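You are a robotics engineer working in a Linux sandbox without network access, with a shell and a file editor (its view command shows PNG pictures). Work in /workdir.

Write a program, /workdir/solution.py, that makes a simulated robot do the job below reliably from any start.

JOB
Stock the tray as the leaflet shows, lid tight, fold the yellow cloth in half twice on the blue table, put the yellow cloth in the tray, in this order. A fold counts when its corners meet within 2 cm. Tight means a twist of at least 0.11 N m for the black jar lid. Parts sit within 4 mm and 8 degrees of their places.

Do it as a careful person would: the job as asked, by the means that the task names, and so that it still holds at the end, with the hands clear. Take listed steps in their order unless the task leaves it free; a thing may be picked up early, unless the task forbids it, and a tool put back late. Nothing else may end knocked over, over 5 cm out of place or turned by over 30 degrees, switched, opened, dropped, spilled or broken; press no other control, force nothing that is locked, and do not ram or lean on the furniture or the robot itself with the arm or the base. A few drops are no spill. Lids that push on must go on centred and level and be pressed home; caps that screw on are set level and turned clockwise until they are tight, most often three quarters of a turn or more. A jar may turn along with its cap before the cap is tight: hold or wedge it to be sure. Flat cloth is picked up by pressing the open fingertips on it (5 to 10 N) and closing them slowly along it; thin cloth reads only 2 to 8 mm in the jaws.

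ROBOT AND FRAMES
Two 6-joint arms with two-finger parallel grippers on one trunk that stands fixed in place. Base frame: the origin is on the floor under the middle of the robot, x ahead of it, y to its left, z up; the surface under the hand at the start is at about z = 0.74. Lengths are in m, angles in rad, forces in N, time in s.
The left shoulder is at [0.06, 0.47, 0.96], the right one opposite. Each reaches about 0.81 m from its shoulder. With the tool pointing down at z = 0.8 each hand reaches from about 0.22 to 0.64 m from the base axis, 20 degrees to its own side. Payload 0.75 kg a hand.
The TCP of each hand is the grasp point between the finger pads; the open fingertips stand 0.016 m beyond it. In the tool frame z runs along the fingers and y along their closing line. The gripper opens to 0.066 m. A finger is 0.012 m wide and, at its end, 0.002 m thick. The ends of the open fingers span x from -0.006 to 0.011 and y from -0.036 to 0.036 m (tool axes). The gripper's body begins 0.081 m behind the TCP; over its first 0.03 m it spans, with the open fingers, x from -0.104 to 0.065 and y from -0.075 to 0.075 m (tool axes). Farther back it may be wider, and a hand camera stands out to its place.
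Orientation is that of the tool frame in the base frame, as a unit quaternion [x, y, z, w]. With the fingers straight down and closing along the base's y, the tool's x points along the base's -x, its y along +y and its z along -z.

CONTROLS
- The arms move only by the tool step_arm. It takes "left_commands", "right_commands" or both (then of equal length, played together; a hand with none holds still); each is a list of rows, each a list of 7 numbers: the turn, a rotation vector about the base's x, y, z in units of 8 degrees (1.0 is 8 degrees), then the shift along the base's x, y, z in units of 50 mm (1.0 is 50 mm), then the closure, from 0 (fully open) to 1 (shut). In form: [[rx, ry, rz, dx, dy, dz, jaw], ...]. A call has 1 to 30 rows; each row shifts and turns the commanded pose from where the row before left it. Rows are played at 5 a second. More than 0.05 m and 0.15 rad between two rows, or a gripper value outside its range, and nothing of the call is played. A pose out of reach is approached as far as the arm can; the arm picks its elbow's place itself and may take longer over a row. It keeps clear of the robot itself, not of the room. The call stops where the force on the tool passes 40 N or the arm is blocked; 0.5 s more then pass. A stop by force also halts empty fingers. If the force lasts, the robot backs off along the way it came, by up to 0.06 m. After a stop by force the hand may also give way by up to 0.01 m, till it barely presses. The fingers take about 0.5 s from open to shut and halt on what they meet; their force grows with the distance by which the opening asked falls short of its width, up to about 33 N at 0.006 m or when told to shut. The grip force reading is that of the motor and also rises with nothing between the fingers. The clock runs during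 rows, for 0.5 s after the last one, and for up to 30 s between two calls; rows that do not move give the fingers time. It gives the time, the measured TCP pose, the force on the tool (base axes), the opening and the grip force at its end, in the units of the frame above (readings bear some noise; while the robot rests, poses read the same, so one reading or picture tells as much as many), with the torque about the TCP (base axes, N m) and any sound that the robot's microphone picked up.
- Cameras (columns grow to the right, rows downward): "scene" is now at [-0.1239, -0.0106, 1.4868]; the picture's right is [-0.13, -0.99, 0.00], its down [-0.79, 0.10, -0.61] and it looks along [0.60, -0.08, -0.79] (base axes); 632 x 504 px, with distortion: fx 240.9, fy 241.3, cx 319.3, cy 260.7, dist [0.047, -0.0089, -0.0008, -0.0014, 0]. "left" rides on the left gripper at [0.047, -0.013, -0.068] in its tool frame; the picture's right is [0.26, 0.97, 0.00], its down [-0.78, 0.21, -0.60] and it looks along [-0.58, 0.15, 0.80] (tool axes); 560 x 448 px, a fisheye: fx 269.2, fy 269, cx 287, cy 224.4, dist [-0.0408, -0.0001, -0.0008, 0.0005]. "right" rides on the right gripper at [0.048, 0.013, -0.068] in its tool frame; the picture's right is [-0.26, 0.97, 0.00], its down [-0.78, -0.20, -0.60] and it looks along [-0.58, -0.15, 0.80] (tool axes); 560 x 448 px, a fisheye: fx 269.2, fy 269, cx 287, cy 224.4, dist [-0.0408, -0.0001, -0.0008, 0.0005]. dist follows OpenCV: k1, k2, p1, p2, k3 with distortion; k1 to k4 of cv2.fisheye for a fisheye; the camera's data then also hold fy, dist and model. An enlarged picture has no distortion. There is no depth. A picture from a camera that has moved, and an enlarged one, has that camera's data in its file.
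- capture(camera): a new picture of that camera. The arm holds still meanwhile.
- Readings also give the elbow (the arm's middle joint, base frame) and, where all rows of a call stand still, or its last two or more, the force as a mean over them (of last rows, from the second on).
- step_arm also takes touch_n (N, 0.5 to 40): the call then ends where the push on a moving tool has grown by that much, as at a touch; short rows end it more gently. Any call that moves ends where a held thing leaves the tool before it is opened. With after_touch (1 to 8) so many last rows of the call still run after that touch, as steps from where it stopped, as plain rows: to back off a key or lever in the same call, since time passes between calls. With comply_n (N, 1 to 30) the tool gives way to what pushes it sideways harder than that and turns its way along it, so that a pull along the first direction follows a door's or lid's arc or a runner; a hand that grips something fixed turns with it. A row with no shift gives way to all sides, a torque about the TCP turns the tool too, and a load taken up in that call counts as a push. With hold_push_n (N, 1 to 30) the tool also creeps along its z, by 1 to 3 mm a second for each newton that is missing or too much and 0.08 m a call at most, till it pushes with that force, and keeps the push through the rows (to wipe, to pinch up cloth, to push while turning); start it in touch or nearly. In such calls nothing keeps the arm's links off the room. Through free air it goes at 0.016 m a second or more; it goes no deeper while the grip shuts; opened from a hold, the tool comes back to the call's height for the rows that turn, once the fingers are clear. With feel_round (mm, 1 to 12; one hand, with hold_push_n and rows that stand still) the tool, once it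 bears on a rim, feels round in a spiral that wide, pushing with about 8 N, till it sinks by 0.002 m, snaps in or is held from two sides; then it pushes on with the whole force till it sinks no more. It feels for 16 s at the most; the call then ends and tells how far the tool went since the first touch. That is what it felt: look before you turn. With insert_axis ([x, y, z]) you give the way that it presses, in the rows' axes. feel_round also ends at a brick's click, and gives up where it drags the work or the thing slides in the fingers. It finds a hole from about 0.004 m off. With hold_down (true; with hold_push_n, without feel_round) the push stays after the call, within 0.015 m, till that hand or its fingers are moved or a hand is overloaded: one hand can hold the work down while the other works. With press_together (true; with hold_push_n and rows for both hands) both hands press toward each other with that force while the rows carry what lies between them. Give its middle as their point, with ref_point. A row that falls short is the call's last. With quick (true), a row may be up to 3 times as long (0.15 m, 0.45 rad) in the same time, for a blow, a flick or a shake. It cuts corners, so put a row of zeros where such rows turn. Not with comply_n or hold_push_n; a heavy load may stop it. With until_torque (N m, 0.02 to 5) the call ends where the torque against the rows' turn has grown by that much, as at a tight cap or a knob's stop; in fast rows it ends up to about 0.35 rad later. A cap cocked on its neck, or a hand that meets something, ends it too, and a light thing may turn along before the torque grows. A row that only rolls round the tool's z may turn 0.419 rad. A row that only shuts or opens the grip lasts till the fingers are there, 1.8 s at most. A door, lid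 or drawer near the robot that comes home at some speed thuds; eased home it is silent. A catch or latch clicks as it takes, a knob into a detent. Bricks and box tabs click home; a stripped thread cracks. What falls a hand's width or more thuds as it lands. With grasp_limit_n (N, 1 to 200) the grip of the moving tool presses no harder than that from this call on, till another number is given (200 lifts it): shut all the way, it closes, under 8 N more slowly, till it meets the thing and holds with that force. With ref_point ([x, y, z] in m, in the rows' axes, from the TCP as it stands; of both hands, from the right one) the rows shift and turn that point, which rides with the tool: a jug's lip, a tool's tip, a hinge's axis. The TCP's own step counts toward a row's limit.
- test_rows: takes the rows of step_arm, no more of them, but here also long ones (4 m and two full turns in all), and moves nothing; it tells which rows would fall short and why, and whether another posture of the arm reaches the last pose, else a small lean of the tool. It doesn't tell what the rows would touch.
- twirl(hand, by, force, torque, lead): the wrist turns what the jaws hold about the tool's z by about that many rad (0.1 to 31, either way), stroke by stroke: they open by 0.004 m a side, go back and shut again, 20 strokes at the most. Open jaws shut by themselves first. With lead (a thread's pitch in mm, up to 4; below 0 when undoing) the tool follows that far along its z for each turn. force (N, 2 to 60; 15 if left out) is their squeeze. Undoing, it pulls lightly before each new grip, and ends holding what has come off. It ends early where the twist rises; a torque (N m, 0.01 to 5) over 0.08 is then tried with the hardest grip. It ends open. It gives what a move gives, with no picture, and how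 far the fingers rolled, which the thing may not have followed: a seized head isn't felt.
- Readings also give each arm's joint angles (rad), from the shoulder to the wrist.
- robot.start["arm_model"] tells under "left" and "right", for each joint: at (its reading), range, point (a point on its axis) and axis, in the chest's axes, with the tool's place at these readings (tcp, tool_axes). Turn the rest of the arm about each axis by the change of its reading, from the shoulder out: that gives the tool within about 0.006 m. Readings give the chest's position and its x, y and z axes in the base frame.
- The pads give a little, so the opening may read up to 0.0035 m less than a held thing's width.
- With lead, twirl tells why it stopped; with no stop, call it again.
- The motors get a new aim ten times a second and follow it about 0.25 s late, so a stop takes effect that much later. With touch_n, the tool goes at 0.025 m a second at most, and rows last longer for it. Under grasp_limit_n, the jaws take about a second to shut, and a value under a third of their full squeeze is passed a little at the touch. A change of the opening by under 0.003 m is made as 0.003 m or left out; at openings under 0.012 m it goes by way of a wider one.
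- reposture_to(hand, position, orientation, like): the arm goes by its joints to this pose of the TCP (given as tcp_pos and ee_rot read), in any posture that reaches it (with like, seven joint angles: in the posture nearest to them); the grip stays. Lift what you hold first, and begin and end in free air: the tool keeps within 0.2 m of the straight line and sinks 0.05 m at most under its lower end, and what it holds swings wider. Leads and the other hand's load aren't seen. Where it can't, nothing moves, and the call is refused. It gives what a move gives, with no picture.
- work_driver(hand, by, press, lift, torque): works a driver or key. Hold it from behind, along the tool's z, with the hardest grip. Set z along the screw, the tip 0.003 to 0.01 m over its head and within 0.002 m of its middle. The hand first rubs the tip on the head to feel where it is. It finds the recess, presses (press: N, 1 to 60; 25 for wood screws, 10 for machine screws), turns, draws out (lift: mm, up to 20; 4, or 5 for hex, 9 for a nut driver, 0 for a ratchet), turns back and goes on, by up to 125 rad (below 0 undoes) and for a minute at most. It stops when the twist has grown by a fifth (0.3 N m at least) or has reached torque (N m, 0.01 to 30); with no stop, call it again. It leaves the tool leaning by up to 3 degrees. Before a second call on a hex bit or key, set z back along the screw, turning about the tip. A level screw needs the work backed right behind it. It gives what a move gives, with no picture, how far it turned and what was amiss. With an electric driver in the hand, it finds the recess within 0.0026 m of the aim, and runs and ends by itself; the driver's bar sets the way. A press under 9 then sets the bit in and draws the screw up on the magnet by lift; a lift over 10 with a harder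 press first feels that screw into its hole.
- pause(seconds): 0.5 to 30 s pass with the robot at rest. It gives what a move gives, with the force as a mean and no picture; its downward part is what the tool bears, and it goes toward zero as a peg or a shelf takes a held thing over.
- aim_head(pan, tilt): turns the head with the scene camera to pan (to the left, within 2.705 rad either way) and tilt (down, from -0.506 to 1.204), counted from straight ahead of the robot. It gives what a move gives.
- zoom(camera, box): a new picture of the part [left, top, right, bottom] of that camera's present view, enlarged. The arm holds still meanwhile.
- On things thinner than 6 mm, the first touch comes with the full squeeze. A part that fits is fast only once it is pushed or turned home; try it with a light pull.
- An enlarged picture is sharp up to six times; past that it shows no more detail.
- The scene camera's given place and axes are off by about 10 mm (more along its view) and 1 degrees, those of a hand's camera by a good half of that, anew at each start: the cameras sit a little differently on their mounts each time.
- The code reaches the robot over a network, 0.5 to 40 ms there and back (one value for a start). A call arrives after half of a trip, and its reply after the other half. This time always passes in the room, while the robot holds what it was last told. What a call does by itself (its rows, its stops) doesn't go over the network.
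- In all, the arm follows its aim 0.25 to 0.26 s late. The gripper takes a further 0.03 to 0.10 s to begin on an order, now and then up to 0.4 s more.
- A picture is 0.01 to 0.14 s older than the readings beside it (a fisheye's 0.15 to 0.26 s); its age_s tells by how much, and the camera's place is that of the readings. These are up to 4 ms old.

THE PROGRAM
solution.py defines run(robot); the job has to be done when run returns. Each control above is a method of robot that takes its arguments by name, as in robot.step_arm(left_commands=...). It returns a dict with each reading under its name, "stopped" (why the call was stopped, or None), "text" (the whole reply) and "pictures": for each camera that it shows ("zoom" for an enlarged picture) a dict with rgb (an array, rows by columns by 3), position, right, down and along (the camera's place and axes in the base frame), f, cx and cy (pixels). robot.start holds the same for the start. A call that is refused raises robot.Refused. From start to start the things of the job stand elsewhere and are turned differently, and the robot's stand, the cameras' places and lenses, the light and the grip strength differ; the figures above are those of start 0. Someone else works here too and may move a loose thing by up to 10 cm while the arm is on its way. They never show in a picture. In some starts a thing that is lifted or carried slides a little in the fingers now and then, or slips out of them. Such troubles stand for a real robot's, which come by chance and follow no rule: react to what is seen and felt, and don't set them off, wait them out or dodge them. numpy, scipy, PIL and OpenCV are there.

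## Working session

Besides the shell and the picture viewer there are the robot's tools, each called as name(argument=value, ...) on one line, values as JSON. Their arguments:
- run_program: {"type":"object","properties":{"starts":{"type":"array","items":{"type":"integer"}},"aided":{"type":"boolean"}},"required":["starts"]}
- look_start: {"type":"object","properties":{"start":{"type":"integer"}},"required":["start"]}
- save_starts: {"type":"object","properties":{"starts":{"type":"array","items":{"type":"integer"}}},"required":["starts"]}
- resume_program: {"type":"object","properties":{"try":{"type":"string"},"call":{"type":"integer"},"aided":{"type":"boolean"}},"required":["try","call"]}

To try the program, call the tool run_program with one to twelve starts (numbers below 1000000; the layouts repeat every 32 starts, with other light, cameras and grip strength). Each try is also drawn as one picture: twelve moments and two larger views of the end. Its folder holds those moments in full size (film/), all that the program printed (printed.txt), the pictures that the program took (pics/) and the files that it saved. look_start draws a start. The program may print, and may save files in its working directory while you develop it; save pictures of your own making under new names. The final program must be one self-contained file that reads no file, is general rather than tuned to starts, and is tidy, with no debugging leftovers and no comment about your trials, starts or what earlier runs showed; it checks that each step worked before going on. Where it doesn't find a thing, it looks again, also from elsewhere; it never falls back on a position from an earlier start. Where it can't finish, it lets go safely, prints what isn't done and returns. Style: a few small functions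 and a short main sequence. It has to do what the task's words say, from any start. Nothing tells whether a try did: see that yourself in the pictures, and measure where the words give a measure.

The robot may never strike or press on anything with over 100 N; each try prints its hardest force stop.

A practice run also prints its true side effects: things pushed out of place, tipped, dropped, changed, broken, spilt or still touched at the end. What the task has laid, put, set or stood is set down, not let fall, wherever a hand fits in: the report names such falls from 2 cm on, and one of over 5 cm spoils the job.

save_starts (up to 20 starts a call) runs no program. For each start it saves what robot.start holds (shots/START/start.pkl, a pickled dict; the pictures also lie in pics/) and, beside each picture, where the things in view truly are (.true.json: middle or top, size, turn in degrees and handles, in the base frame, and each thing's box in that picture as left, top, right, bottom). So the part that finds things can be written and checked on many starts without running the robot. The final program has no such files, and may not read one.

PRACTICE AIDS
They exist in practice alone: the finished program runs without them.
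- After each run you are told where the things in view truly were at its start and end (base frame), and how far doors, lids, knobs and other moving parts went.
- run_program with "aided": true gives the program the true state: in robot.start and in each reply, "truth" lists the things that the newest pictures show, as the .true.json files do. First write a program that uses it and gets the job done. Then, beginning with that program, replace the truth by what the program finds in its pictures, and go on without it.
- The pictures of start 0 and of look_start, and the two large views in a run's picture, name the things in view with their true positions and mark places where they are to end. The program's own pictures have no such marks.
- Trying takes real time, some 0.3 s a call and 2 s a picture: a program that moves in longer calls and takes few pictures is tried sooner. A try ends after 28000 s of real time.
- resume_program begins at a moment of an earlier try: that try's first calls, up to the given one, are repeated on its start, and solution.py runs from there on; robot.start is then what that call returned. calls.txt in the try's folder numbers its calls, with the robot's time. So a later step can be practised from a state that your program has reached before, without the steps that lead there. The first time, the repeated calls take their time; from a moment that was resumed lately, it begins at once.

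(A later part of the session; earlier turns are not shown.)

```bash
cd /workdir; ls; wc -l src/*.py; cat src/80_cloth.py
```

```text
build.py
dev
exp
mont.py
pics
runs
shots
solution.py
src
start0
tab.py
   93 src/10_geometry.py
  138 src/20_view.py
  243 src/30_arm.py
   80 src/40_tray.py
  147 src/50_parts.py
  202 src/60_bench.py
  214 src/70_stock.py
   98 src/80_cloth.py
  290 src/85_handling.py
 1505 total
# ---------------------------------------------------------------- seeing the cloth

SIDE, THICK = 0.32, 0.002  # of the square cloth
INSET = 0.011  # how far from a corner its edge is pinched

Spot = namedtuple("Spot", "at out rim")  # a place on the rim, the way out of the cloth, and the rim round it
Tip = namedtuple("Tip", "at sides doubt")  # the doubt is under 1.5 for a true corner lying flat
End = namedtuple("End", "pose width flaw")  # x points out of the middle of a square end; how far it is from square


class Outline:
    """The cloth's outline on the table in one picture."""

    def __init__(self, bench, view, centre=(0.53, 0.1), radius=0.46, height=THICK):
        grid = plane_grid(np.subtract(centre[:2], radius), np.add(centre[:2], radius), 0.001, TABLE + height)
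        pixels = view.project(grid)
        rgb = sample(view.smooth, pixels)
        yellow = (rgb[..., 0] + rgb[..., 1] - 2 * rgb[..., 2]) / (rgb.sum(-1) + 15) > 0.17
        shown = view.contains(pixels) & bench.on_table(grid, 0.002) & ~bench.tray.covers(grid - (0.012, 0, 0), 0.014)
        yellow = cv2.morphologyEx(np.uint8(yellow & shown & (rgb.sum(-1) > 75)), cv2.MORPH_OPEN, np.ones((2, 2)), anchor=(0, 0))
        rims = cv2.findContours(largest(yellow > 0), cv2.RETR_EXTERNAL, cv2.CHAIN_APPROX_NONE)[0]
        if not rims or len(rims[0]) < 100:
            raise Trouble("the cloth was not found")
        j, i = rims[0][:, 0].T
        self.share, self.centre = cv2.contourArea(rims[0]) / 1e6 / SIDE ** 2, grid[i, j].mean(0)
        free = cv2.erode(np.uint8(shown), np.ones((5, 5)), borderValue=0)[i, j] & ~view.hidden(grid[i, j])
        along = np.cumsum(np.r_[0, length(np.diff(cv2.blur(grid[i, j], (1, 5)), axis=0))])
        even = np.searchsorted(along, np.arange(0, along[-1], 0.001))
        self.points, self.free, self.view = grid[i, j][even], free[even] > 0, view

    def tips(self):
        """The outline's pointed places."""
        points = self.points
        before, after = np.roll(points, 12, 0) - points, np.roll(points, -12, 0) - points
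        sharp = (unit(before) * unit(after)).sum(1)
        peaks = sharp == np.max([np.roll(sharp, k) for k in range(-10, 11)], 0)
        for k in np.flatnonzero(peaks & (sharp > -0.7) & (np.cross(before, after)[:, 2] < 0)):
            arms = [(k + way * np.arange(4, 24)) % len(points) for way in (1, -1)]
            if self.free[np.concatenate(arms)].all():
                middles = np.array([points[arm].mean(0) for arm in arms])
                sides = unit([np.linspace(-1, 1, len(arm)) @ (points[arm] - points[k]) for arm in arms])
                bent = max(np.cross(points[arm] - middle, side)[:, 2].std() for arm, middle, side in zip(arms, middles, sides))
                meet = middles[0] + sides[0] * np.linalg.lstsq(sides.T * [1, -1], middles[1] - middles[0], rcond=None)[0][0]
                blunt, angle = length(points - meet).min(), np.degrees(np.arccos(np.clip(sides[0] @ sides[1], -1, 1)))
                at = meet if blunt < 0.003 else points[k]
                doubt = max(blunt + 2 * bent - 0.003, 0) / 0.002 + abs(angle - 90) / 10 + self.creases(at, sides)
                yield Tip(at, sides, doubt)

    def creases(self, at, sides):
        """How strongly shadows of folds or other layers show just inside a tip."""
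        patch = at + plane_grid((0.004, 0.004), (0.036, 0.036), 0.001, 0)[..., :2] @ sides
        shade = np.log(blur(sample(self.view.rgb, self.view.project(patch))[..., :2].sum(-1), 1.5) + 1)
        return np.clip((np.percentile(np.hypot(*np.gradient(shade)), 95) - 0.01) / 0.015, 0, 2.5)

    def spot(self, at, out):
        return Spot(at, out, self.points[length(self.points - at) < 0.045][::3])

    def spots(self, tip):
        """The two places beside a tip where the fingers can close along one of its sides."""
        wide = max(abs(np.cross(*tip.sides)[2]), 0.6)
        return [self.spot(tip.at + INSET / wide * edge, -side) for edge, side in (tip.sides, tip.sides[::-1])]

    def beside(self, tip, far):
        """The two places on the rim this far from a tip."""
        k = length(self.points - tip.at).argmin()
        runs = [self.points[(k + round(way * far * 1000) + np.array([-15, 0, 15])) % len(self.points)] for way in (1, -1)]
        return [self.spot(at, unit(np.cross(after - before, UP))) for before, at, after in runs]

    def bulge(self, start, end):
        """How far the rim keeps from the straight line between two of its places."""
        return cKDTree(self.points).query(np.linspace(start, end, 12)[2:-2])[0].max()

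    def shift_of(self, spot):
        """How far the rim round a spot has to be shifted to lie on this outline, and how well it then does."""
        shifts = plane_grid((-0.03, -0.03), (0.03, 0.03), 0.001, 0).reshape(-1, 3)
        misses = np.minimum(cKDTree(self.points).query(spot.rim + shifts[:, None])[0], 0.006).mean(1)
        best = (misses + 0.04 * length(shifts)).argmin()
        return shifts[best], misses[best]

    def end(self, out, depth=0.1):
        """The best fit of a square end that faces about this way."""
        fits = []
        for turn in np.radians(bearing(out) + np.arange(-40, 40.1, 0.5)):
            x, y, _ = apply(frame(turn=-turn * UP), self.points).T
            x, y = x[x > x.max() - depth], y[x > x.max() - depth]
            front, left, right = (np.median(v[v > v.max() - 0.015]) for v in (x, y, -y))
            misses = np.abs([x - front, y - left, y + right]).min(0)
            pose = frame(turn=turn * UP) @ frame((front, (left - right) / 2, self.centre[2]))
            fits.append((np.minimum(misses, 0.008).mean(), pose, left + right))
        _, pose, width = min(fits, key=lambda fit: fit[0])
        edge = apply(pose, np.linspace(-0.5, 0.5, 30)[:, None] * (0, width, 0))
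        return End(pose, width, cKDTree(self.points).query(edge)[0].max())


def see_cloth(bench, layers=1):
    return Outline(bench, bench.look(bench.spot(0.2, 0.3), 0.33), height=THICK * layers)
```

```bash
cd /workdir; cat src/85_handling.py; cat exp/cloth2.py
```

```text
# ---------------------------------------------------------------- handling the cloth

TIPS = np.array([0.002, 0, 0.016])  # the fingertips in tool axes
BITES = {1: 0.02, 2: 0.027, 4: 0.04}  # by layers: how far onto the cloth the inner finger is set
SPRINGS = {1: 0.008, 2: 0.012, 4: 0.02}  # how far the pinched rim springs out again when let go


def fingertips(arm):
    return apply(arm.pose, TIPS)


def level(point, height=0.0):
    return np.r_[point[:2], TABLE + height]


def holding(*arms):
    return all(arm.closure == 1 and arm.width > 0.0005 for arm in arms)


def heading_of(arm, turn=0.0):
    """The hand's heading after turning it by some degrees, as far as its wrist can roll all over the table."""
    ahead = bearing(arm.pose[:3, 3] - arm.shoulder)
    heading = ahead + wrapped(bearing(np.cross(arm.pose[:3, 1], UP)) - ahead) + turn
    return np.clip(heading, -130 - 35 * arm.sign, 130 - 35 * arm.sign)


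def reaching(arm, grip):
    """Tool pose for this pose of the fingertips, tilted outward as far as the reach needs."""
    axis = unit(np.cross(grip[:3, 3] - arm.shoulder, UP))
    poses = [nudged(grip, np.r_[0, 0, 0, np.radians(tilt) * axis]) @ frame(-TIPS) for tilt in range(0, 75, 3)]
    return next((pose for pose in poses if arm.stretch(pose) < REACH - 0.018), poses[-1])


def carry(grips, way, speed=0.2):
    """Take the cloth through the poses of the way, in which `grips` gives each hand's fingertips."""
    together({arm: [reaching(arm, pose @ grip) for pose in way] for arm, grip in grips.items()}, speed)
    if not holding(*grips) or any(length(fingertips(arm) - (way[-1] @ grip)[:3, 3]) > 0.025 for arm, grip in grips.items()):
        raise Trouble("the cloth could not be carried")


def draw_along(arm, points, turn=0.0, speed=0.2):
    carry({arm: tool((0, 0, 0), heading_of(arm, turn))}, [frame(point) for point in points], speed)


def pinching(arm, spot, layers, heading, lean, things):
    """Cost and tool pose of closing the fingers over the rim, the outer one on the table."""
    span, rise = BITES[layers] + 0.008, THICK * (layers - 1)
    centre = frame(level(spot.at + (0.008 - span / 2) * spot.out, rise / 2), rise / span * np.cross(UP, spot.out))
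    pose = centre @ tool((0, 0, 0), heading, lean) @ frame(-TIPS)
    roll = abs(wrapped(heading - bearing(spot.at - arm.shoulder))) / 90
    return effort(arm, pose, span, things) + abs(lean) / 12 + roll ** 2, pose


def best_pinching(bench, arm, spot, layers=1):
    things, best = bench.obstacles(), (np.inf, None)
    for lean in (0, 10, 20, -10, -20, 28, 36):
        for heading in bearing(spot.out) + np.array([90, -90]) if abs(lean) / 12 < best[0] else ():
            best = min(best, pinching(arm, spot, layers, heading, lean, things), key=lambda b: b[0])
    return best


def pinch(bench, arm, spot, layers=1, pose=None):
    """Pinch the cloth up at a spot, where the hand's camera finds that; gives whether the fingers hold it."""
    pose = best_pinching(bench, arm, spot, layers)[1] if pose is None else pose
    if pose is None:
        return False
    arm.closure = 1 - (BITES[layers] + 0.008) / OPEN
    bench.travel(arm, arm.within_reach(pose @ frame((0, 0, -0.09))))
    shift, miss = Outline(bench, arm.look(), spot.at, 0.1, THICK * layers).shift_of(spot)
    trace("spot", arm.side, spot.at, np.round(shift * 1000), round(miss * 1000, 1))  #DEV
    pose = shifted(pose, shift)
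    arm.move(raised(pose, 0.03))
    arm.lower(raised(pose, 0.005))
    arm.press(7)
    inward = -spot.out * arm.width / 2
    closures, arm.closure = np.linspace(arm.closure, 1, 6)[1:], 1.0
    arm.press(7, [arm.nudge(inward / 5)[:6] + [float(closure)] for closure in closures] + arm.rest(3))
    arm.move(raised(arm.pose, 0.02), speed=0.1)
    arm.look()  #DEV
    trace("pinch", arm.side, spot.at, round(bearing(spot.out)), np.round(pose[:3, 2], 2), "width", arm.width, "tips", fingertips(arm), "truth", cloth_truth(arm))  #DEV
    return holding(arm)


def release(*arms):
    for arm in arms:
        arm.closure = 1 - 0.03 / OPEN
    together({arm: [arm.pose] * 4 + [arm.within_reach(arm.pose @ frame((0, 0, -up))) for up in (0.04, 0.1)] for arm in arms}, 0.12)


def put_down(bench):
    """Whatever the hands still hold of the cloth, lay it on the free table."""
    for arm in bench.arms[::-1]:
        if holding(arm) and not (arm is bench.right and holding(bench.left)):
            way = [level(fingertips(arm), 0.4), bench.spot(0.12, 0.15, 0.4), bench.spot(0.25, 0.22 + 0.1 * arm.sign, 0.04)]
            together({arm: [reaching(arm, tool(point, heading_of(arm))) for point in way]})
        release(arm)
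        bench.park(arm)


def aside(bench, y, least):
    """How far from the tray to work so as to be at this y between the arms, but at least so far."""
    return max(y - bench.spot(0, 0)[1], least)


def lay_out(bench, span, margin, drop, leans=(0, 0)):
    """Let the cloth hang from both hands by this drop, and draw its lower part over the near edge onto the table.

    The hands are `span` apart, the right one `margin` from the tray. Gives their grips, in the table's axes."""
    left, right = map(fingertips, bench.arms)
    yaw = bearing(bench.desk[:3, 0])
    turn = wrapped(yaw + 90 - bearing(left - right))
    grips = {arm: tool((0, arm.sign * span / 2, 0), heading_of(arm, turn) - yaw, lean) for arm, lean in zip(bench.arms, leans)}
    start, y = level((left + right) / 2, 0.14), margin + span / 2
    lift = bench.spot(0.07, y, drop + 0.05) - start
    hang = [frame(start + part * lift, np.radians(yaw - turn + part * turn) * UP) for part in np.linspace(0, 1, 5)]
    way = [frame(bench.spot(x, y, z), np.radians(yaw) * UP) for x, z in (
        (-0.03, drop + 0.03), (-0.03, drop - 0.05), (0.1, drop - 0.09), (drop - 0.025, 0.11))]
    trace("apart", length(left - right), span, round(turn))  #DEV
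    carry(grips, hang + way[:1])
    snap(bench, "lay")  #DEV
    carry(grips, way[1:], 0.12)
    snap(bench, "lay")  #DEV
    return grips


def set_down(bench):
    """Draw the cloth out to its end, lower it as far as there is room for the hands, and open the right one."""
    things, paths = bench.obstacles(), {}
    for arm in bench.arms:
        poses = [reaching(arm, tool(level(fingertips(arm) + (0.12 - z) * 0.7 * bench.desk[:3, 0], z), heading_of(arm)))
                 for z in np.arange(0.02, 0.1, 0.01)]
        paths[arm] = [next((pose for pose in poses if clearance(pose, 0.04, things) > 0.008), arm.pose)]
    together(paths, 0.12)
    release(bench.right)


# ---------------------------------------------------------------- spreading the cloth

def cheapest(bench, arm, spots):
    """Cost and spot of the one among these that the hand gets at best."""
    return min(((best_pinching(bench, arm, spot)[0] / 4, spot) for spot in spots), key=lambda c: c[0])


def shake_out(bench, anchor):
    """Lift the cloth by a tip with the left hand, let it hang, and draw it out on the table, keeping hold.

    What lies farthest from where it was held before (the anchor) is likely to be a corner. Gives the tip's doubt."""
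    arm, way, outline = bench.left, unit(bench.spot(0.3, 0.4) - bench.spot(0, 0)), see_cloth(bench)
    tips, choices = list(outline.tips()), []
    fars = [0.2 if anchor is None else length(tip.at - anchor) for tip in tips]
    for tip, far in zip(tips, fars):
        cost, spot = cheapest(bench, arm, outline.spots(tip))
        doubt = min(tip.doubt, 1) if far > max(0.25, max(fars) - 0.02) else tip.doubt + 1
        choices.append((cost + doubt + 5 * (far < 0.12), doubt, spot))
    for _, doubt, spot in sorted(choices, key=lambda c: c[0])[:4]:
        if pinch(bench, arm, spot):
            start = bench.spot(0.03, aside(bench, -0.135, 0.02))
            draw_along(arm, [level((spot.at + outline.centre) / 2, 0.25)])
            path = [(0.12, 0.48), (0, 0.48), (0.03, 0.44), (0.13, 0.39), (0.29, 0.23), (0.445, 0.04), (0.465, 0.02)]
            turn = wrapped(2 * (bearing(way) - bearing(spot.out))) / 2
            draw_along(arm, [level(start + far * way, z) for far, z in path], turn, 0.17)
            return doubt
    raise Trouble("the cloth could not be picked up")


def best_chord(bench, outline, anchor):
    """The two spots by which the cloth is likeliest to hang open; the left one is None to keep the anchor.

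    Gives them with the doubts that they are corners, or None if there is no such pair within reach."""
    tips, weight, best = list(outline.tips()), np.clip(3 * (1 - outline.share), 0.3, 1.5), (11, None)
    lefts = [(cheapest(bench, bench.left, outline.spots(tip)), tip) for tip in tips]
    lefts = [((cost + 1.5, spot), tip) for (cost, spot), tip in lefts] + [((0, None), anchor)] * (anchor is not None)
    for tip in tips:
        cost, spot = cheapest(bench, bench.right, outline.spots(tip))
        for (other_cost, other_spot), other in lefts:
            chord = other.at - tip.at
            far, doubts = length(chord), min(tip.doubt, 3) + min(other.doubt, 3)
            if far > 0.35 and other is anchor and outline.share < 0.7:  # opposite corners would fold it in two
                side_cost, side_spot = cheapest(bench, bench.right, outline.beside(tip, 0.09))
                best = min(best, (side_cost + doubts + 2, (None, side_spot, other.doubt, 3)), key=lambda b: b[0])
            if 0.18 < far < 0.35 and chord @ bench.desk[:3, 1] > -0.05:
                total = cost + other_cost + weight * doubts + abs(far - 0.305) / 0.04 + outline.bulge(tip.at, other.at) / 0.01
                best = min(best, (total, (other_spot, spot, other.doubt, tip.doubt)), key=lambda b: b[0])
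    trace("chord", round(best[0], 1), best[1] and [None if s is None else s.at for s in best[1][:2]], best[1] and best[1][2:])  #DEV
    return best[1]


def free_edge(bench, outline):
    """The spots at the two ends of the cloth's near edge, if that lies flat, whole and within reach."""
    end = outline.end(-bench.desk[:3, 0], 0.06)
    spots = [outline.spot(apply(end.pose, (0, arm.sign * (INSET - end.width / 2), 0)), end.pose[:3, 0]) for arm in bench.arms]
    trace("step", round(outline.share, 2), "end", round(end.width, 3), round(end.flaw, 3), round(bearing(end.pose[:3, 0])))  #DEV
    whole = outline.share > 0.6 and abs(end.width - SIDE) < 0.02 and end.flaw < 0.02
    return spots if whole and all(best_pinching(bench, *pair)[0] < np.inf for pair in zip(bench.arms, spots)) else None


def spread(bench):
    """Open the cloth out until one of its edges lies free towards the robot; gives the spots at its two ends."""
    left, right, doubt, lays = *bench.arms, 3, 0
    for _ in range(16):
        bench.park(*[arm for arm in bench.arms if not holding(arm)])
        outline, anchor = see_cloth(bench), Tip(level(fingertips(left)), None, doubt) if holding(left) else None
        snap(bench, "spread", outline)  #DEV
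        spots = free_edge(bench, outline)
        chord = best_chord(bench, outline, anchor) if not spots and lays < 4 else None
        if anchor and (not chord or chord[0] is not None):
            release(left)
        if spots:
            return spots
        if not chord:
            bench.park()
            doubt, lays = shake_out(bench, anchor and anchor.at), 0
            continue
        lays, doubt = lays + 1, chord[2] + 0.5
        if (chord[0] is None or pinch(bench, left, chord[0])) and pinch(bench, right, chord[1]):
            span = min(length(fingertips(left) - fingertips(right)), 0.34)
            margin, drop = (0.05, 0.29) if chord[3] < 2 or outline.share > 0.7 else (0.1, 0.26)
            lay_out(bench, span, aside(bench, -0.11, margin), drop)
            set_down(bench)
    raise Trouble("the cloth could not be spread out")


# ---------------------------------------------------------------- folding the cloth

def fold_back(bench, grips, layers):
    """Bring the held end onto the free one and let go there, if that lies flat and square; gives whether it did."""
    end = see_cloth(bench, layers).end(-bench.desk[:3, 0])
    held = (fingertips(bench.left) + fingertips(bench.right)) / 2
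    behind = -apply(inv(end.pose), held)[0]
    trace("trailing", layers, round(end.width, 3), round(end.flaw, 3), round(bearing(end.pose[:3, 0])), round(behind, 3))  #DEV
    if abs(end.width - SIDE / layers) > 0.02 or end.flaw > 0.022 or behind < 0.18:
        return False
    goal = end.pose @ frame((-SPRINGS[layers], 0, 0), np.pi * UP)
    way = [frame(level(held + part * (goal[:3, 3] - held), z), turn_of(goal))
           for part, z in ((0.35, 0.115), (0.78, 0.065), (1, 0.004 + 0.004 * layers))]
    carry(grips, way, 0.1)
    snap(bench, "held")  #DEV
    release(*grips)
    return True


def first_fold(bench):
    for _ in range(4):
        spots = spread(bench)
        if all(pinch(bench, arm, spot) for arm, spot in zip(bench.arms, spots)):
            span = min(length(fingertips(bench.left) - fingertips(bench.right)) + 0.004, SIDE - 2 * INSET)
            grips = lay_out(bench, span, aside(bench, -0.05, 0.045), SIDE - BITES[1])
            if fold_back(bench, grips, 1):
                return
            set_down(bench)
    raise Trouble("the cloth could not be folded")


def second_fold(bench):
    bench.park()
    outline = see_cloth(bench, 2)
    snap(bench, "fold1", outline)  #DEV
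    end, things = outline.end(-bench.desk[:3, 1]), bench.obstacles()
    trace("end", round(end.width, 3), round(end.flaw, 3), round(bearing(end.pose[:3, 0])), round(outline.share, 3))  #DEV
    out, span = end.pose[:3, 0], end.width - 2 * VARIANT["inset"]
    spots = [outline.spot(apply(end.pose, (0, -arm.sign * span / 2, 0)), out) for arm in bench.arms]
    # side by side, the near hand has to lean away from the far one
    ways = {leans: [pinching(arm, spot, 2, bearing(out) + 90, lean, things) for arm, spot, lean in zip(bench.arms, spots, leans)]
            for leans in ((lean + 29, lean) for lean in range(-11, 11, 4))}
    leans = min(ways, key=lambda leans: sum(cost for cost, _ in ways[leans]))
    trace("leans", leans, [[round(c, 1) for c, _ in w] for w in ways.values()])  #DEV
    for arm, spot, (cost, pose) in list(zip(bench.arms, spots, ways[leans]))[::-1]:
        if cost == np.inf or not pinch(bench, arm, spot, 2, pose):
            raise Trouble("no hold")
    grips = lay_out(bench, span, aside(bench, -0.11, 0.05), SIDE - BITES[2], leans)
    if not fold_back(bench, grips, 2):
        raise Trouble("second fold rejected")


def stow(bench):
    arm = bench.right
    bench.park()
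    outline = see_cloth(bench, 4)
    snap(bench, "fold2", outline)  #DEV
    end = outline.end(-bench.desk[:3, 1])
    trace("end", round(end.width, 3), round(end.flaw, 3), round(bearing(end.pose[:3, 0])), round(outline.share, 3))  #DEV
    if not pinch(bench, arm, outline.spot(apply(end.pose, (0, 0.006, 0)), end.pose[:3, 0]), 4):
        raise Trouble("no hold")
    well, height = bench.tray.pose @ frame((*Tray.WELL, 0)), VARIANT["height"]
    start = apply(inv(well), fingertips(arm))
    way = [(start[0], start[1] - 0.005, height), (start[0] / 4, 0.05, height), (0, 0, height), (0, -0.045, 0.022)]
    draw_along(arm, apply(well, way[:2]), 0, 0.08)
    snap(bench, "hang")  #DEV
    draw_along(arm, apply(well, way[2:]), wrapped(bearing(-well[:3, 1]) - bearing(end.pose[:3, 0])), 0.08)
    release(arm)
VARIANT={}
def run(robot):
    robot=Rec(robot); b=Bench(robot)
    b.park(); b.find_tray(); b.calibrate(); b.map_table(); clear_table(b); b.park()
    checkpoint(b,'clear')
    k=int(round(robot.start['left_tcp_pos'][0]*1e4))
    BITES[2],SPRINGS[2]=[(0.024,0.011),(0.03,0.014)][k%2]; VARIANT['inset']=0.013; VARIANT['height']=[0.06,0.08][k//2%2]; BITES[4]=[0.036,0.046][k//4%2]
    trace('variant',VARIANT,BITES)
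    try:
        first_fold(b); checkpoint(b,'fold1'); second_fold(b); checkpoint(b,'fold2'); stow(b); b.park(); snap(b,'end')
    except Trouble as e:
        print(e); trace('trouble',e); snap(b,'held')
```

```bash
cd /workdir; cat src/10_geometry.py src/20_view.py src/30_arm.py
```

```text
from collections import namedtuple

import cv2
import numpy as np
from scipy.spatial import ConvexHull, cKDTree
from scipy.spatial.transform import Rotation

TABLE = 0.74  # height of the table top; the arms are calibrated against it
UP = np.array([0.0, 0.0, 1.0])


class Trouble(Exception):
    """A step could not be done."""


# ---------------------------------------------------------------- geometry

def unit(v):
    v = np.asarray(v, float)
    return v / (np.linalg.norm(v, axis=-1, keepdims=True) + 1e-12)


def length(v):
    return np.linalg.norm(v, axis=-1)


def frame(at=(0, 0, 0), turn=(0, 0, 0)):
    """4 x 4 pose from a place and a rotation vector."""
    pose = np.eye(4)
    pose[:3, :3] = cv2.Rodrigues(np.array(turn, float))[0]
    pose[:3, 3] = at
    return pose


def turn_of(pose):
    return Rotation.from_matrix(pose[:3, :3]).as_rotvec()


def apply(pose, points):
    return np.asarray(points, float) @ pose[:3, :3].T + pose[:3, 3]


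def inv(pose):
    return np.linalg.inv(pose)


def shifted(pose, by):
    return frame(by) @ pose


def raised(pose, by):
    return shifted(pose, by * UP)


def nudged(pose, x):
    """The pose shifted by x[:3] and turned about its own origin by x[3:], in base axes."""
    return frame(pose[:3, 3] + x[:3], x[3:]) @ frame(-pose[:3, 3]) @ pose


def gap(start, end):
    """The nudge that takes start to end."""
    return np.r_[end[:3, 3] - start[:3, 3], turn_of(end @ inv(start))]


def tool(at, heading=0.0, lean=0.0):
    """Tool pose whose fingers point down, leaning by `lean` towards `heading` (degrees)."""
    return frame(at, np.radians(heading) * UP) @ frame(turn=(0, np.radians(180 - lean), 0))


def bearing(v):
    return np.degrees(np.arctan2(v[1], v[0]))


def towards(degrees):
    return np.array([np.cos(np.radians(degrees)), np.sin(np.radians(degrees)), 0.0])


def wrapped(degrees):
    return (degrees + 180) % 360 - 180


def solve(residual, x, spread, rounds=3, tolerance=np.inf):
    """Robust Gauss-Newton with a zero-mean prior; gives the solution and its information."""
    x, spread = np.array(x, float), np.asarray(spread, float)
    for _ in range(rounds):
        r = residual(x)
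        slope = np.stack([(residual(x + d) - r) / 1e-4 for d in np.diag(spread * 1e-4)], 1)
        weighted = slope.T / (1 + (r / tolerance) ** 2)
        information = weighted @ slope + np.eye(len(x))
        x -= spread * np.linalg.solve(information, weighted @ r + x / spread)
    return x, information / np.outer(spread, spread)


# ---------------------------------------------------------------- pictures

COLOURS = {"table": (90, 130, 165), "white": (190, 203, 198), "balm": (220, 240, 125), "green": (67, 135, 93),
           "lime": (95, 215, 102), "brown": (56, 53, 55), "label": (38, 87, 170), "orange": (190, 114, 67),
           "wood": (92, 61, 48), "black": (51, 55, 58), "cloth": (205, 180, 75)}


def stated_pose(picture):
    pose = frame(picture["position"])
    axes = np.array([picture["right"], picture["down"], picture["along"]]).T
    pose[:3, :3] = Rotation.from_matrix(axes).as_matrix()
    return pose


class View:
    """A picture together with the corrected pose of its camera."""

    def __init__(self, picture, correction, hand=None, width=0.0):
        self.picture, self.hand, self.width = picture, hand, width
        self.rgb = np.asarray(picture["rgb"], np.float32)
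        self.smooth = blur(self.rgb, 0.9)
        self.pose = correction @ stated_pose(picture)
        self.eye, self.maps = self.pose[:3, 3], {}

    def likeness(self, name):
        """How much each pixel looks like a colour, from 0 to 1, in the light that the blue table shows."""
        if name not in self.maps:
            blue = self.rgb[self.rgb[..., 2] > 1.3 * self.rgb[..., 0] + 10]
            light = np.median(blue, 0) / COLOURS["table"] if len(blue) > 2000 else 1
            have, want = self.smooth / light + 15, np.add(COLOURS[name], 15)
            tint = length(have / have.sum(-1, keepdims=True) - want / want.sum())
            shade = np.log(have.sum(-1) / want.sum())
            self.maps[name] = np.float32(np.exp(-(tint / 0.08) ** 2 - (shade / 0.8) ** 2))
        return self.maps[name]

    def project(self, points):
        p = self.picture
        x, y, z = np.moveaxis((np.asarray(points, float) - self.eye) @ self.pose[:3, :3], -1, 0)
        k = p.get("dist")
        if p.get("model") == "fisheye":
            r = np.hypot(x, y) + 1e-12
            angle = np.arctan2(r, z)
            scale = angle * np.polyval([k[3], k[2], k[1], k[0], 1], angle ** 2) / r
            a, b = x * scale, y * scale
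        else:
            a, b = x / np.maximum(z, 1e-3), y / np.maximum(z, 1e-3)
            if k is not None:
                r2 = np.minimum(a * a + b * b, 3.0)
                scale = np.polyval([k[4], k[1], k[0], 1], r2)
                a, b = (a * scale + 2 * k[2] * a * b + k[3] * (r2 + 2 * a * a),
                        b * scale + 2 * k[3] * a * b + k[2] * (r2 + 2 * b * b))
        return np.stack([p["cx"] + p["f"] * a, p["cy"] + p.get("fy", p["f"]) * b], -1)

    def contains(self, pixels):
        size = np.array(self.rgb.shape[1::-1])
        inside = np.all((pixels > 2) & (pixels < size - 3), axis=-1)
        if self.picture.get("model") == "fisheye":
            inside &= length(pixels - size / 2) < 0.49 * size[0]
        return inside

    def hidden(self, points):
        """Which of these points lie behind the fingers of the hand that goes with this view."""
        if self.hand is None:
            return np.zeros(np.shape(points)[:-1], bool)
        points, eye = apply(inv(self.hand), points), apply(inv(self.hand), self.eye)
        ray = unit(points - eye)[..., None, :]
        near = np.maximum(-ray @ eye - 0.075, 0.03)
        steps = np.minimum(near + np.arange(0, 0.11, 0.004), length(points - eye)[..., None])
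        return hand_distance(eye + ray * steps[..., None], self.width).min(-1) < 0.0015


def sample(image, pixels):
    """Bilinear values of an image at an array of pixel positions."""
    count = pixels[..., 0].size
    flat = np.zeros((-count % 1024 + count, 2), np.float32)
    flat[:count] = pixels.reshape(-1, 2)
    values = cv2.remap(image, flat.reshape(-1, 1024, 2), None, cv2.INTER_LINEAR, borderMode=cv2.BORDER_REPLICATE)
    return values.reshape(len(flat), -1)[:count].reshape(pixels.shape[:-1] + image.shape[2:])


def blur(image, sigma):
    return cv2.GaussianBlur(np.asarray(image, np.float32), (0, 0), sigma)


def largest(mask):
    """The largest patch of a mask, without specks and threads."""
    count, labels, stats, _ = cv2.connectedComponentsWithStats(cv2.morphologyEx(np.uint8(mask), cv2.MORPH_OPEN, np.ones((3, 3))))
    return np.uint8(labels == 1 + stats[1:, cv2.CC_STAT_AREA].argmax() if count > 1 else labels)


def plane_grid(low, high, step, z):
    xs, ys = (np.arange(a, b, step) for a, b in zip(low, high))
    return np.stack(np.meshgrid(xs, ys, [z], indexing="ij"), -1)[:, :, 0]


def edge_pixels(view, edges, pose):
    """Picture positions and inward normals of a shape's edge points."""
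    points, along, inward = edges[:3]
    at, ahead, inside = (view.project(apply(pose, points + 1e-4 * d)) for d in (0, along, inward))
    normal = unit((ahead - at)[:, ::-1] * [1, -1])
    return at, normal * np.sign(((inside - at) * normal).sum(1))[:, None]


def find_edges(view, shape, pose, reach):
    """For each edge point of the shape, the best matching picture edge within `reach` pixels."""
    edges = shape.edges(apply(inv(pose), view.eye), reach)
    at, normal = edge_pixels(view, edges, pose)
    steps = np.arange(-reach - 1, reach + 1.01, 0.5)
    strength = shape.contrast(sample(view.smooth, at[:, None] + steps[:, None] * normal[:, None]), edges, reach)
    steps = steps[1:-1]
    best = (strength * np.exp(-0.3 * (steps / reach) ** 2)).argmax(1)
    inner = np.clip(best, 1, len(steps) - 2)
    before, peak, after = (strength[np.arange(len(at)), inner + d] for d in (-1, 0, 1))
    offset = steps[inner] + 0.5 * np.clip((after - before) / np.maximum(2 * (2 * peak - before - after), 1e-3), -1, 1)
    seen = view.contains(at) & ~view.hidden(apply(pose, edges[0]))
    found = seen & (best == inner) & (peak > 4)
    targets = at + (offset - edges[3])[:, None] * normal
    return edges[0][found], targets[found], normal[found], seen.sum()


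def fit_shape(views, shape, place, spread, x=None, reaches=(8, 5, 3, 2)):
    """Fit x so that the shape at the poses place(x), one for each view, lies on the pictures' edges.

    Gives x and, for each view, the share of the shape's visible edges that match.
    """
    x = np.zeros(len(spread)) if x is None else x
    for reach in reaches:
        matches = [find_edges(view, shape, pose, reach) for view, pose in zip(views, place(x))]

        def misses(x):
            return [((view.project(apply(pose, points)) - targets) * normals).sum(1)
                    for view, pose, (points, targets, normals, _) in zip(views, place(x), matches)]

        noise = max(1.0, reach / 2)
        x = solve(lambda x: np.concatenate(misses(x)) / noise, x, spread, 3, 0.5)[0]
    return x, np.array([(np.abs(miss) < 1.2).sum() / max(match[3], 30) for miss, match in zip(misses(x), matches)])


# ---------------------------------------------------------------- arms

OPEN = 0.066
WRIST, REACH = (0, 0, -0.2), 0.594  # the wrist in tool axes, and how far from the shoulder it may go
PINCH = np.array([0.002, 0, 0.01])  # where in tool axes the fingers take hold
BODY = np.array([(-0.12, 0, -0.081), (0.068, 0, -0.058), (0, 0.078, -0.08), (0, -0.078, -0.08)])  # its corners
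JOINTS = [0, 1, 3, 4, 5, 6]
SLACK = np.array([1.5, 13, 5, 2, 2.5, 1.5]) * 1e-3  # how far friction lets each joint trail its aim (rad)
# spread of an arm's errors: joint zeros, place and turn of its base, place and turn of its camera
ARM_SPREAD = np.r_[0.03, 0.02, 0.02, 0.08, 0.04, 0.05, [0.004] * 3, [0.01] * 3, [0.006] * 3, [0.008] * 3]


def hand_distance(points, width):
    """Rough distance of points (tool axes) from a gripper that is open by `width`."""
    x, y, z = np.moveaxis(points, -1, 0)
    y, back = np.abs(y), 0.016 - z
    out = y - width / 2

    def box(x0, x1, half, z0, z1):
        return np.max([x0 - x, x - x1, y - half, z0 - z, z - z1], 0)

    fingers = np.max([-back, back - 0.1, -out, 0.9 * (out - np.minimum(0.003 + 0.48 * back, 0.04)),
                      -x - 0.006 - 0.2 * back, 0.9 * (x - np.minimum(0.007 + 0.45 * back, 0.035))], 0)
    return np.min([fingers, box(-0.035, 0.04, 0.078, -0.25, -0.08), box(0.035, 0.068, 0.028, -0.1, -0.058),
                   box(-0.12, 0, 0.026, -0.15, -0.081)], 0)


class Arm:
    """One arm: its calibrated kinematics and its moves. All poses are true poses, not readings."""

    def __init__(self, robot, side):
        self.robot, self.side = robot, side
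        model = robot.start["arm_model"][side]
        chest = np.array(robot.start["chest position"])
        self.zero = np.array(model["at"])[JOINTS]
        self.pivots = np.array(model["point"])[JOINTS] + chest
        self.axes = unit(np.array(model["axis"])[JOINTS])
        self.home = frame(model["tcp"] + chest, Rotation.from_matrix(np.array(model["tool_axes"]).T).as_rotvec())
        self.shoulder = self.pivots[1]
        self.sign = np.sign(self.shoulder[1])
        self.limits = np.array(model["range"])[JOINTS] + [0.04, -0.04]
        self.limits[2, 0] = 0.6  # never quite stretched out
        self.error = np.zeros(len(ARM_SPREAD))
        self.camera = inv(self.read_pose(robot.start)) @ stated_pose(robot.start["pictures"][side])
        self.reply, self.closure, self.drive = robot.start, 0.0, np.zeros(6)

    def read_pose(self, reply):
        return frame(reply[self.side + "_tcp_pos"], Rotation.from_quat(reply[self.side + "_ee_rot"]).as_rotvec())

    def chain(self, q):
        """Nominal tool pose and Jacobian at the joint angles q."""
        pose, pivots, axes = np.eye(4), [], []
        for pivot, axis, angle in zip(self.pivots, self.axes, q - self.zero):
            pivots.append(apply(pose, pivot))
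            axes.append(pose[:3, :3] @ axis)
            link = frame(turn=axis * angle)
            link[:3, 3] = pivot - link[:3, :3] @ pivot
            pose = pose @ link
        pose = pose @ self.home
        return pose, np.vstack([np.cross(axes, pose[:3, 3] - np.array(pivots)).T, np.transpose(axes)])

    def base(self, error):
        return frame(self.shoulder + error[6:9], error[9:12]) @ frame(-self.shoulder)

    def correction(self, q, error):
        """What turns a pose read at the joint angles q into the true one."""
        return self.base(error) @ self.chain(q + error[:6])[0] @ inv(self.chain(q)[0])

    def camera_correction(self, q, error):
        read = self.chain(q)[0]
        mount = nudged(self.camera, error[12:]) @ inv(self.camera)
        return self.correction(q, error) @ read @ mount @ inv(read)

    @property
    def q(self):
        return np.array(self.reply[self.side + "_joint angles"])[JOINTS]

    @property
    def pose(self):
        return self.correction(self.q, self.error) @ self.read_pose(self.reply)

    @property
    def width(self):
        return self.reply[self.side + "_grip_width"]

    @property
    def force(self):
        return np.array(self.reply[self.side + "_ft_force"])

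    def pose_at(self, q):
        return self.base(self.error) @ self.chain(q + self.error[:6])[0]

    def joints_for(self, pose, q=None):
        """Joint readings at which the tool has this pose, searched from q, and whether it gets there."""
        pose = inv(self.base(self.error)) @ pose
        if q is None:
            wrist, sense = apply(pose, WRIST) - self.shoulder, self.axes[0, 2]
            elbow = 0.2 + 2 * np.arccos(min(length(wrist) / 0.606, 0.99))
            shoulder = 1.47 - elbow / 2 - np.arcsin(wrist[2] / length(wrist))
            q = np.array([np.radians(bearing(wrist)) * sense, shoulder, elbow, 0, 0, 0])
            q[3:] = Rotation.from_rotvec(turn_of(inv(self.chain(q)[0]) @ pose)).as_euler("ZYZ") * [sense, 1, sense]
        else:
            q = q + self.error[:6]
        for _ in range(20):
            now, jacobian = self.chain(q)
            miss = gap(now, pose)
            if length(miss) < 1e-5:
                break
            step = np.linalg.solve(jacobian.T @ jacobian + 1e-5 * np.eye(6), jacobian.T @ miss)
            q = q + step * min(1, 0.4 / np.abs(step).max())
        return q - self.error[:6], length(miss) < 1e-3

    def stretch(self, pose):
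        return length(apply(pose, WRIST) - self.shoulder)

    def strain(self, pose):
        """How awkward this pose is for the arm: 0 at ease, infinite out of reach."""
        if not 0.22 < self.stretch(pose) < REACH:
            return np.inf
        q, found = self.joints_for(pose)
        if not found or q[4] < 0.25 or np.any(q < self.limits[:, 0]) or np.any(q > self.limits[:, 1]):
            return np.inf
        return max(self.stretch(pose) - 0.55, 0) * 25 + max(0.6 - q[4], 0) * 3 + (q[3] / 2) ** 2 + (q[5] / 2.5) ** 2

    def within_reach(self, pose):
        out = apply(pose, WRIST) - self.shoulder
        level = length(out[:2])
        return shifted(pose, -np.r_[out[:2], 0] / level * max(level - np.sqrt((REACH - 0.002) ** 2 - out[2] ** 2), 0))

    def swing(self, start, end):
        """Poses on the way from start to end when the joints turn evenly."""
        a, b = self.joints_for(start, self.q)[0], self.joints_for(end)[0]
        way = gap(start, end)
        count = int(max(length(way[:3]) / 0.04, np.abs(b - a).max() / 0.13, length(way[3:]) / 0.13)) + 1
        return [self.pose_at(a + (b - a) * k / count) for k in range(count + 1)]

    def call(self, control, **arguments):
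        self.reply = getattr(self.robot, control)(**arguments)
        return self.reply

    def aim(self, q):
        """The commanded pose that holds the joints at q against sag and friction."""
        sag = np.array([0, -0.012 - 0.016 * np.sin(q[1] + 0.2), -0.01, 0, 0.002, 0])
        return self.chain(q + sag + SLACK * self.drive)[0]

    def rows(self, poses, counts):
        """Rows that take the tool through these poses, with so many rows for each."""
        true, q, rows = self.pose, self.joints_for(self.pose, self.q)[0], []
        aim = self.aim(q)
        for pose, count in zip(poses, counts):
            for k in range(1, count + 1):
                before, q = q, self.joints_for(nudged(true, gap(true, pose) * k / count), q)[0]
                self.drive = np.where(np.abs(q - before) > 0.001, np.sign(q - before), self.drive)
                step, aim = gap(aim, self.aim(q)), self.aim(q)
                parts = int(max(length(step[:3]) / 0.049, length(step[3:]) / 0.145)) + 1
                rows += [np.r_[step[3:] / np.radians(8), step[:3] / 0.05] / parts] * parts
            true = pose
        return [[*map(float, row), self.closure] for row in rows]

    def counts(self, poses, speed):
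        """How many rows each leg through the poses takes at this speed."""
        ways = [gap(start, end) for start, end in zip([self.pose, *poses], poses)]
        return [int(max(length(way[:3]) * 5, length(way[3:]) * 1.6) / speed) + 1 for way in ways]

    def play(self, rows, **options):
        for i in range(0, len(rows), 30):
            if self.call("step_arm", **{self.side + "_commands": rows[i:i + 30]}, **options)["stopped"]:
                break
        return self.reply["stopped"]

    def rest(self, count=1):
        return [[0.0] * 6 + [self.closure]] * count

    def move(self, *poses, speed=0.2, **options):
        """Go through the poses in straight lines; gives why the move was stopped, if it was."""
        stopped = self.play(self.rows(poses, self.counts(poses, speed)), **options)
        trace("move", self.side, np.round(poses[-1][:3, 3], 4), np.round(gap(poses[-1], self.pose) * ([1e3] * 3 + [57] * 3), 1), self.force, self.width, stopped or "")  #DEV
        return stopped

    def lower(self, pose):
        """Go down to the pose in shrinking steps that correct sideways; gives whether nothing halted the hand."""
        stalls = 0
        while (height := self.pose[2, 3] - pose[2, 3]) > 0.0012 and stalls < 3:
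            down = min(height, max(height / 2, 0.004), 0.015)
            stopped = self.move(raised(pose, height - down), speed=0.08)
            stalls = 3 if stopped else (stalls + 1) * (self.pose[2, 3] - pose[2, 3] > height - 0.3 * down)
        return height < 0.004

    def way(self, direction):
        """A true direction in the axes of the rows."""
        q = self.joints_for(shifted(self.pose, 0.005 * direction), self.q)[0]
        return unit(gap(self.chain(self.joints_for(self.pose, self.q)[0])[0], self.chain(q)[0])[:3])

    def nudge(self, shift):
        """One plain row for a small true shift."""
        return [0.0, 0.0, 0.0, *map(float, self.way(unit(shift)) * length(shift) / 0.05), self.closure]

    def press(self, force, rows=None, **options):
        """Bear down with this force, at rest or through the rows."""
        stopped = self.play(rows or self.rest(5), hold_push_n=force, insert_axis=self.way(-UP).tolist(), **options)
        trace("press", self.side, np.round(self.pose[:3, 3], 4), self.force, self.reply[self.side + "_ft_torque"], self.width, (stopped or "")[:70])  #DEV
        self.drive[1] = 1
        return stopped

    def ease(self):
        """Take the push away again, without lifting."""
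        for _ in range(4):
            if self.force[2] > 5:
                self.play([self.nudge(UP * min(self.force[2] - 2, 15) / 1000)])

    def grip(self, width, wait=4, **options):
        self.closure = float(np.clip(1 - width / OPEN, 0, 1))
        self.play(self.rest(wait), **options)
        return self.width

    def look(self, box=None):
        self.play(self.rest())
        q = self.q
        if box is None:
            picture = self.robot.capture(camera=self.side)["pictures"][self.side]
        else:
            picture = self.robot.zoom(camera=self.side, box=box)["pictures"]["zoom"]
        view = View(picture, self.camera_correction(q, self.error), self.pose, self.width)
        view.q = q
        return view


def together(paths, speed=0.2):
    """Take both hands through their poses at once; `paths` gives equally many for each arm."""
    counts = np.max([arm.counts(poses, speed) for arm, poses in paths.items()], 0)
    rows = {arm: arm.rows(poses, counts) for arm, poses in paths.items()}
    most = max(map(len, rows.values()))
    for i in range(0, most, 30):
        reply = next(iter(paths)).robot.step_arm(**{
            arm.side + "_commands": (rows[arm] + arm.rest(most))[i:min(i + 30, most)] for arm in paths})
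        for arm in paths:
            arm.reply = reply
        if reply["stopped"]:
            break
    for arm, poses in paths.items(): trace("move2", arm.side, np.round(poses[-1][:3, 3], 4), np.round(gap(poses[-1], arm.pose) * ([1e3] * 3 + [57] * 3), 1), arm.force, arm.width, reply["stopped"] or "")  #DEV
    return reply["stopped"]
```

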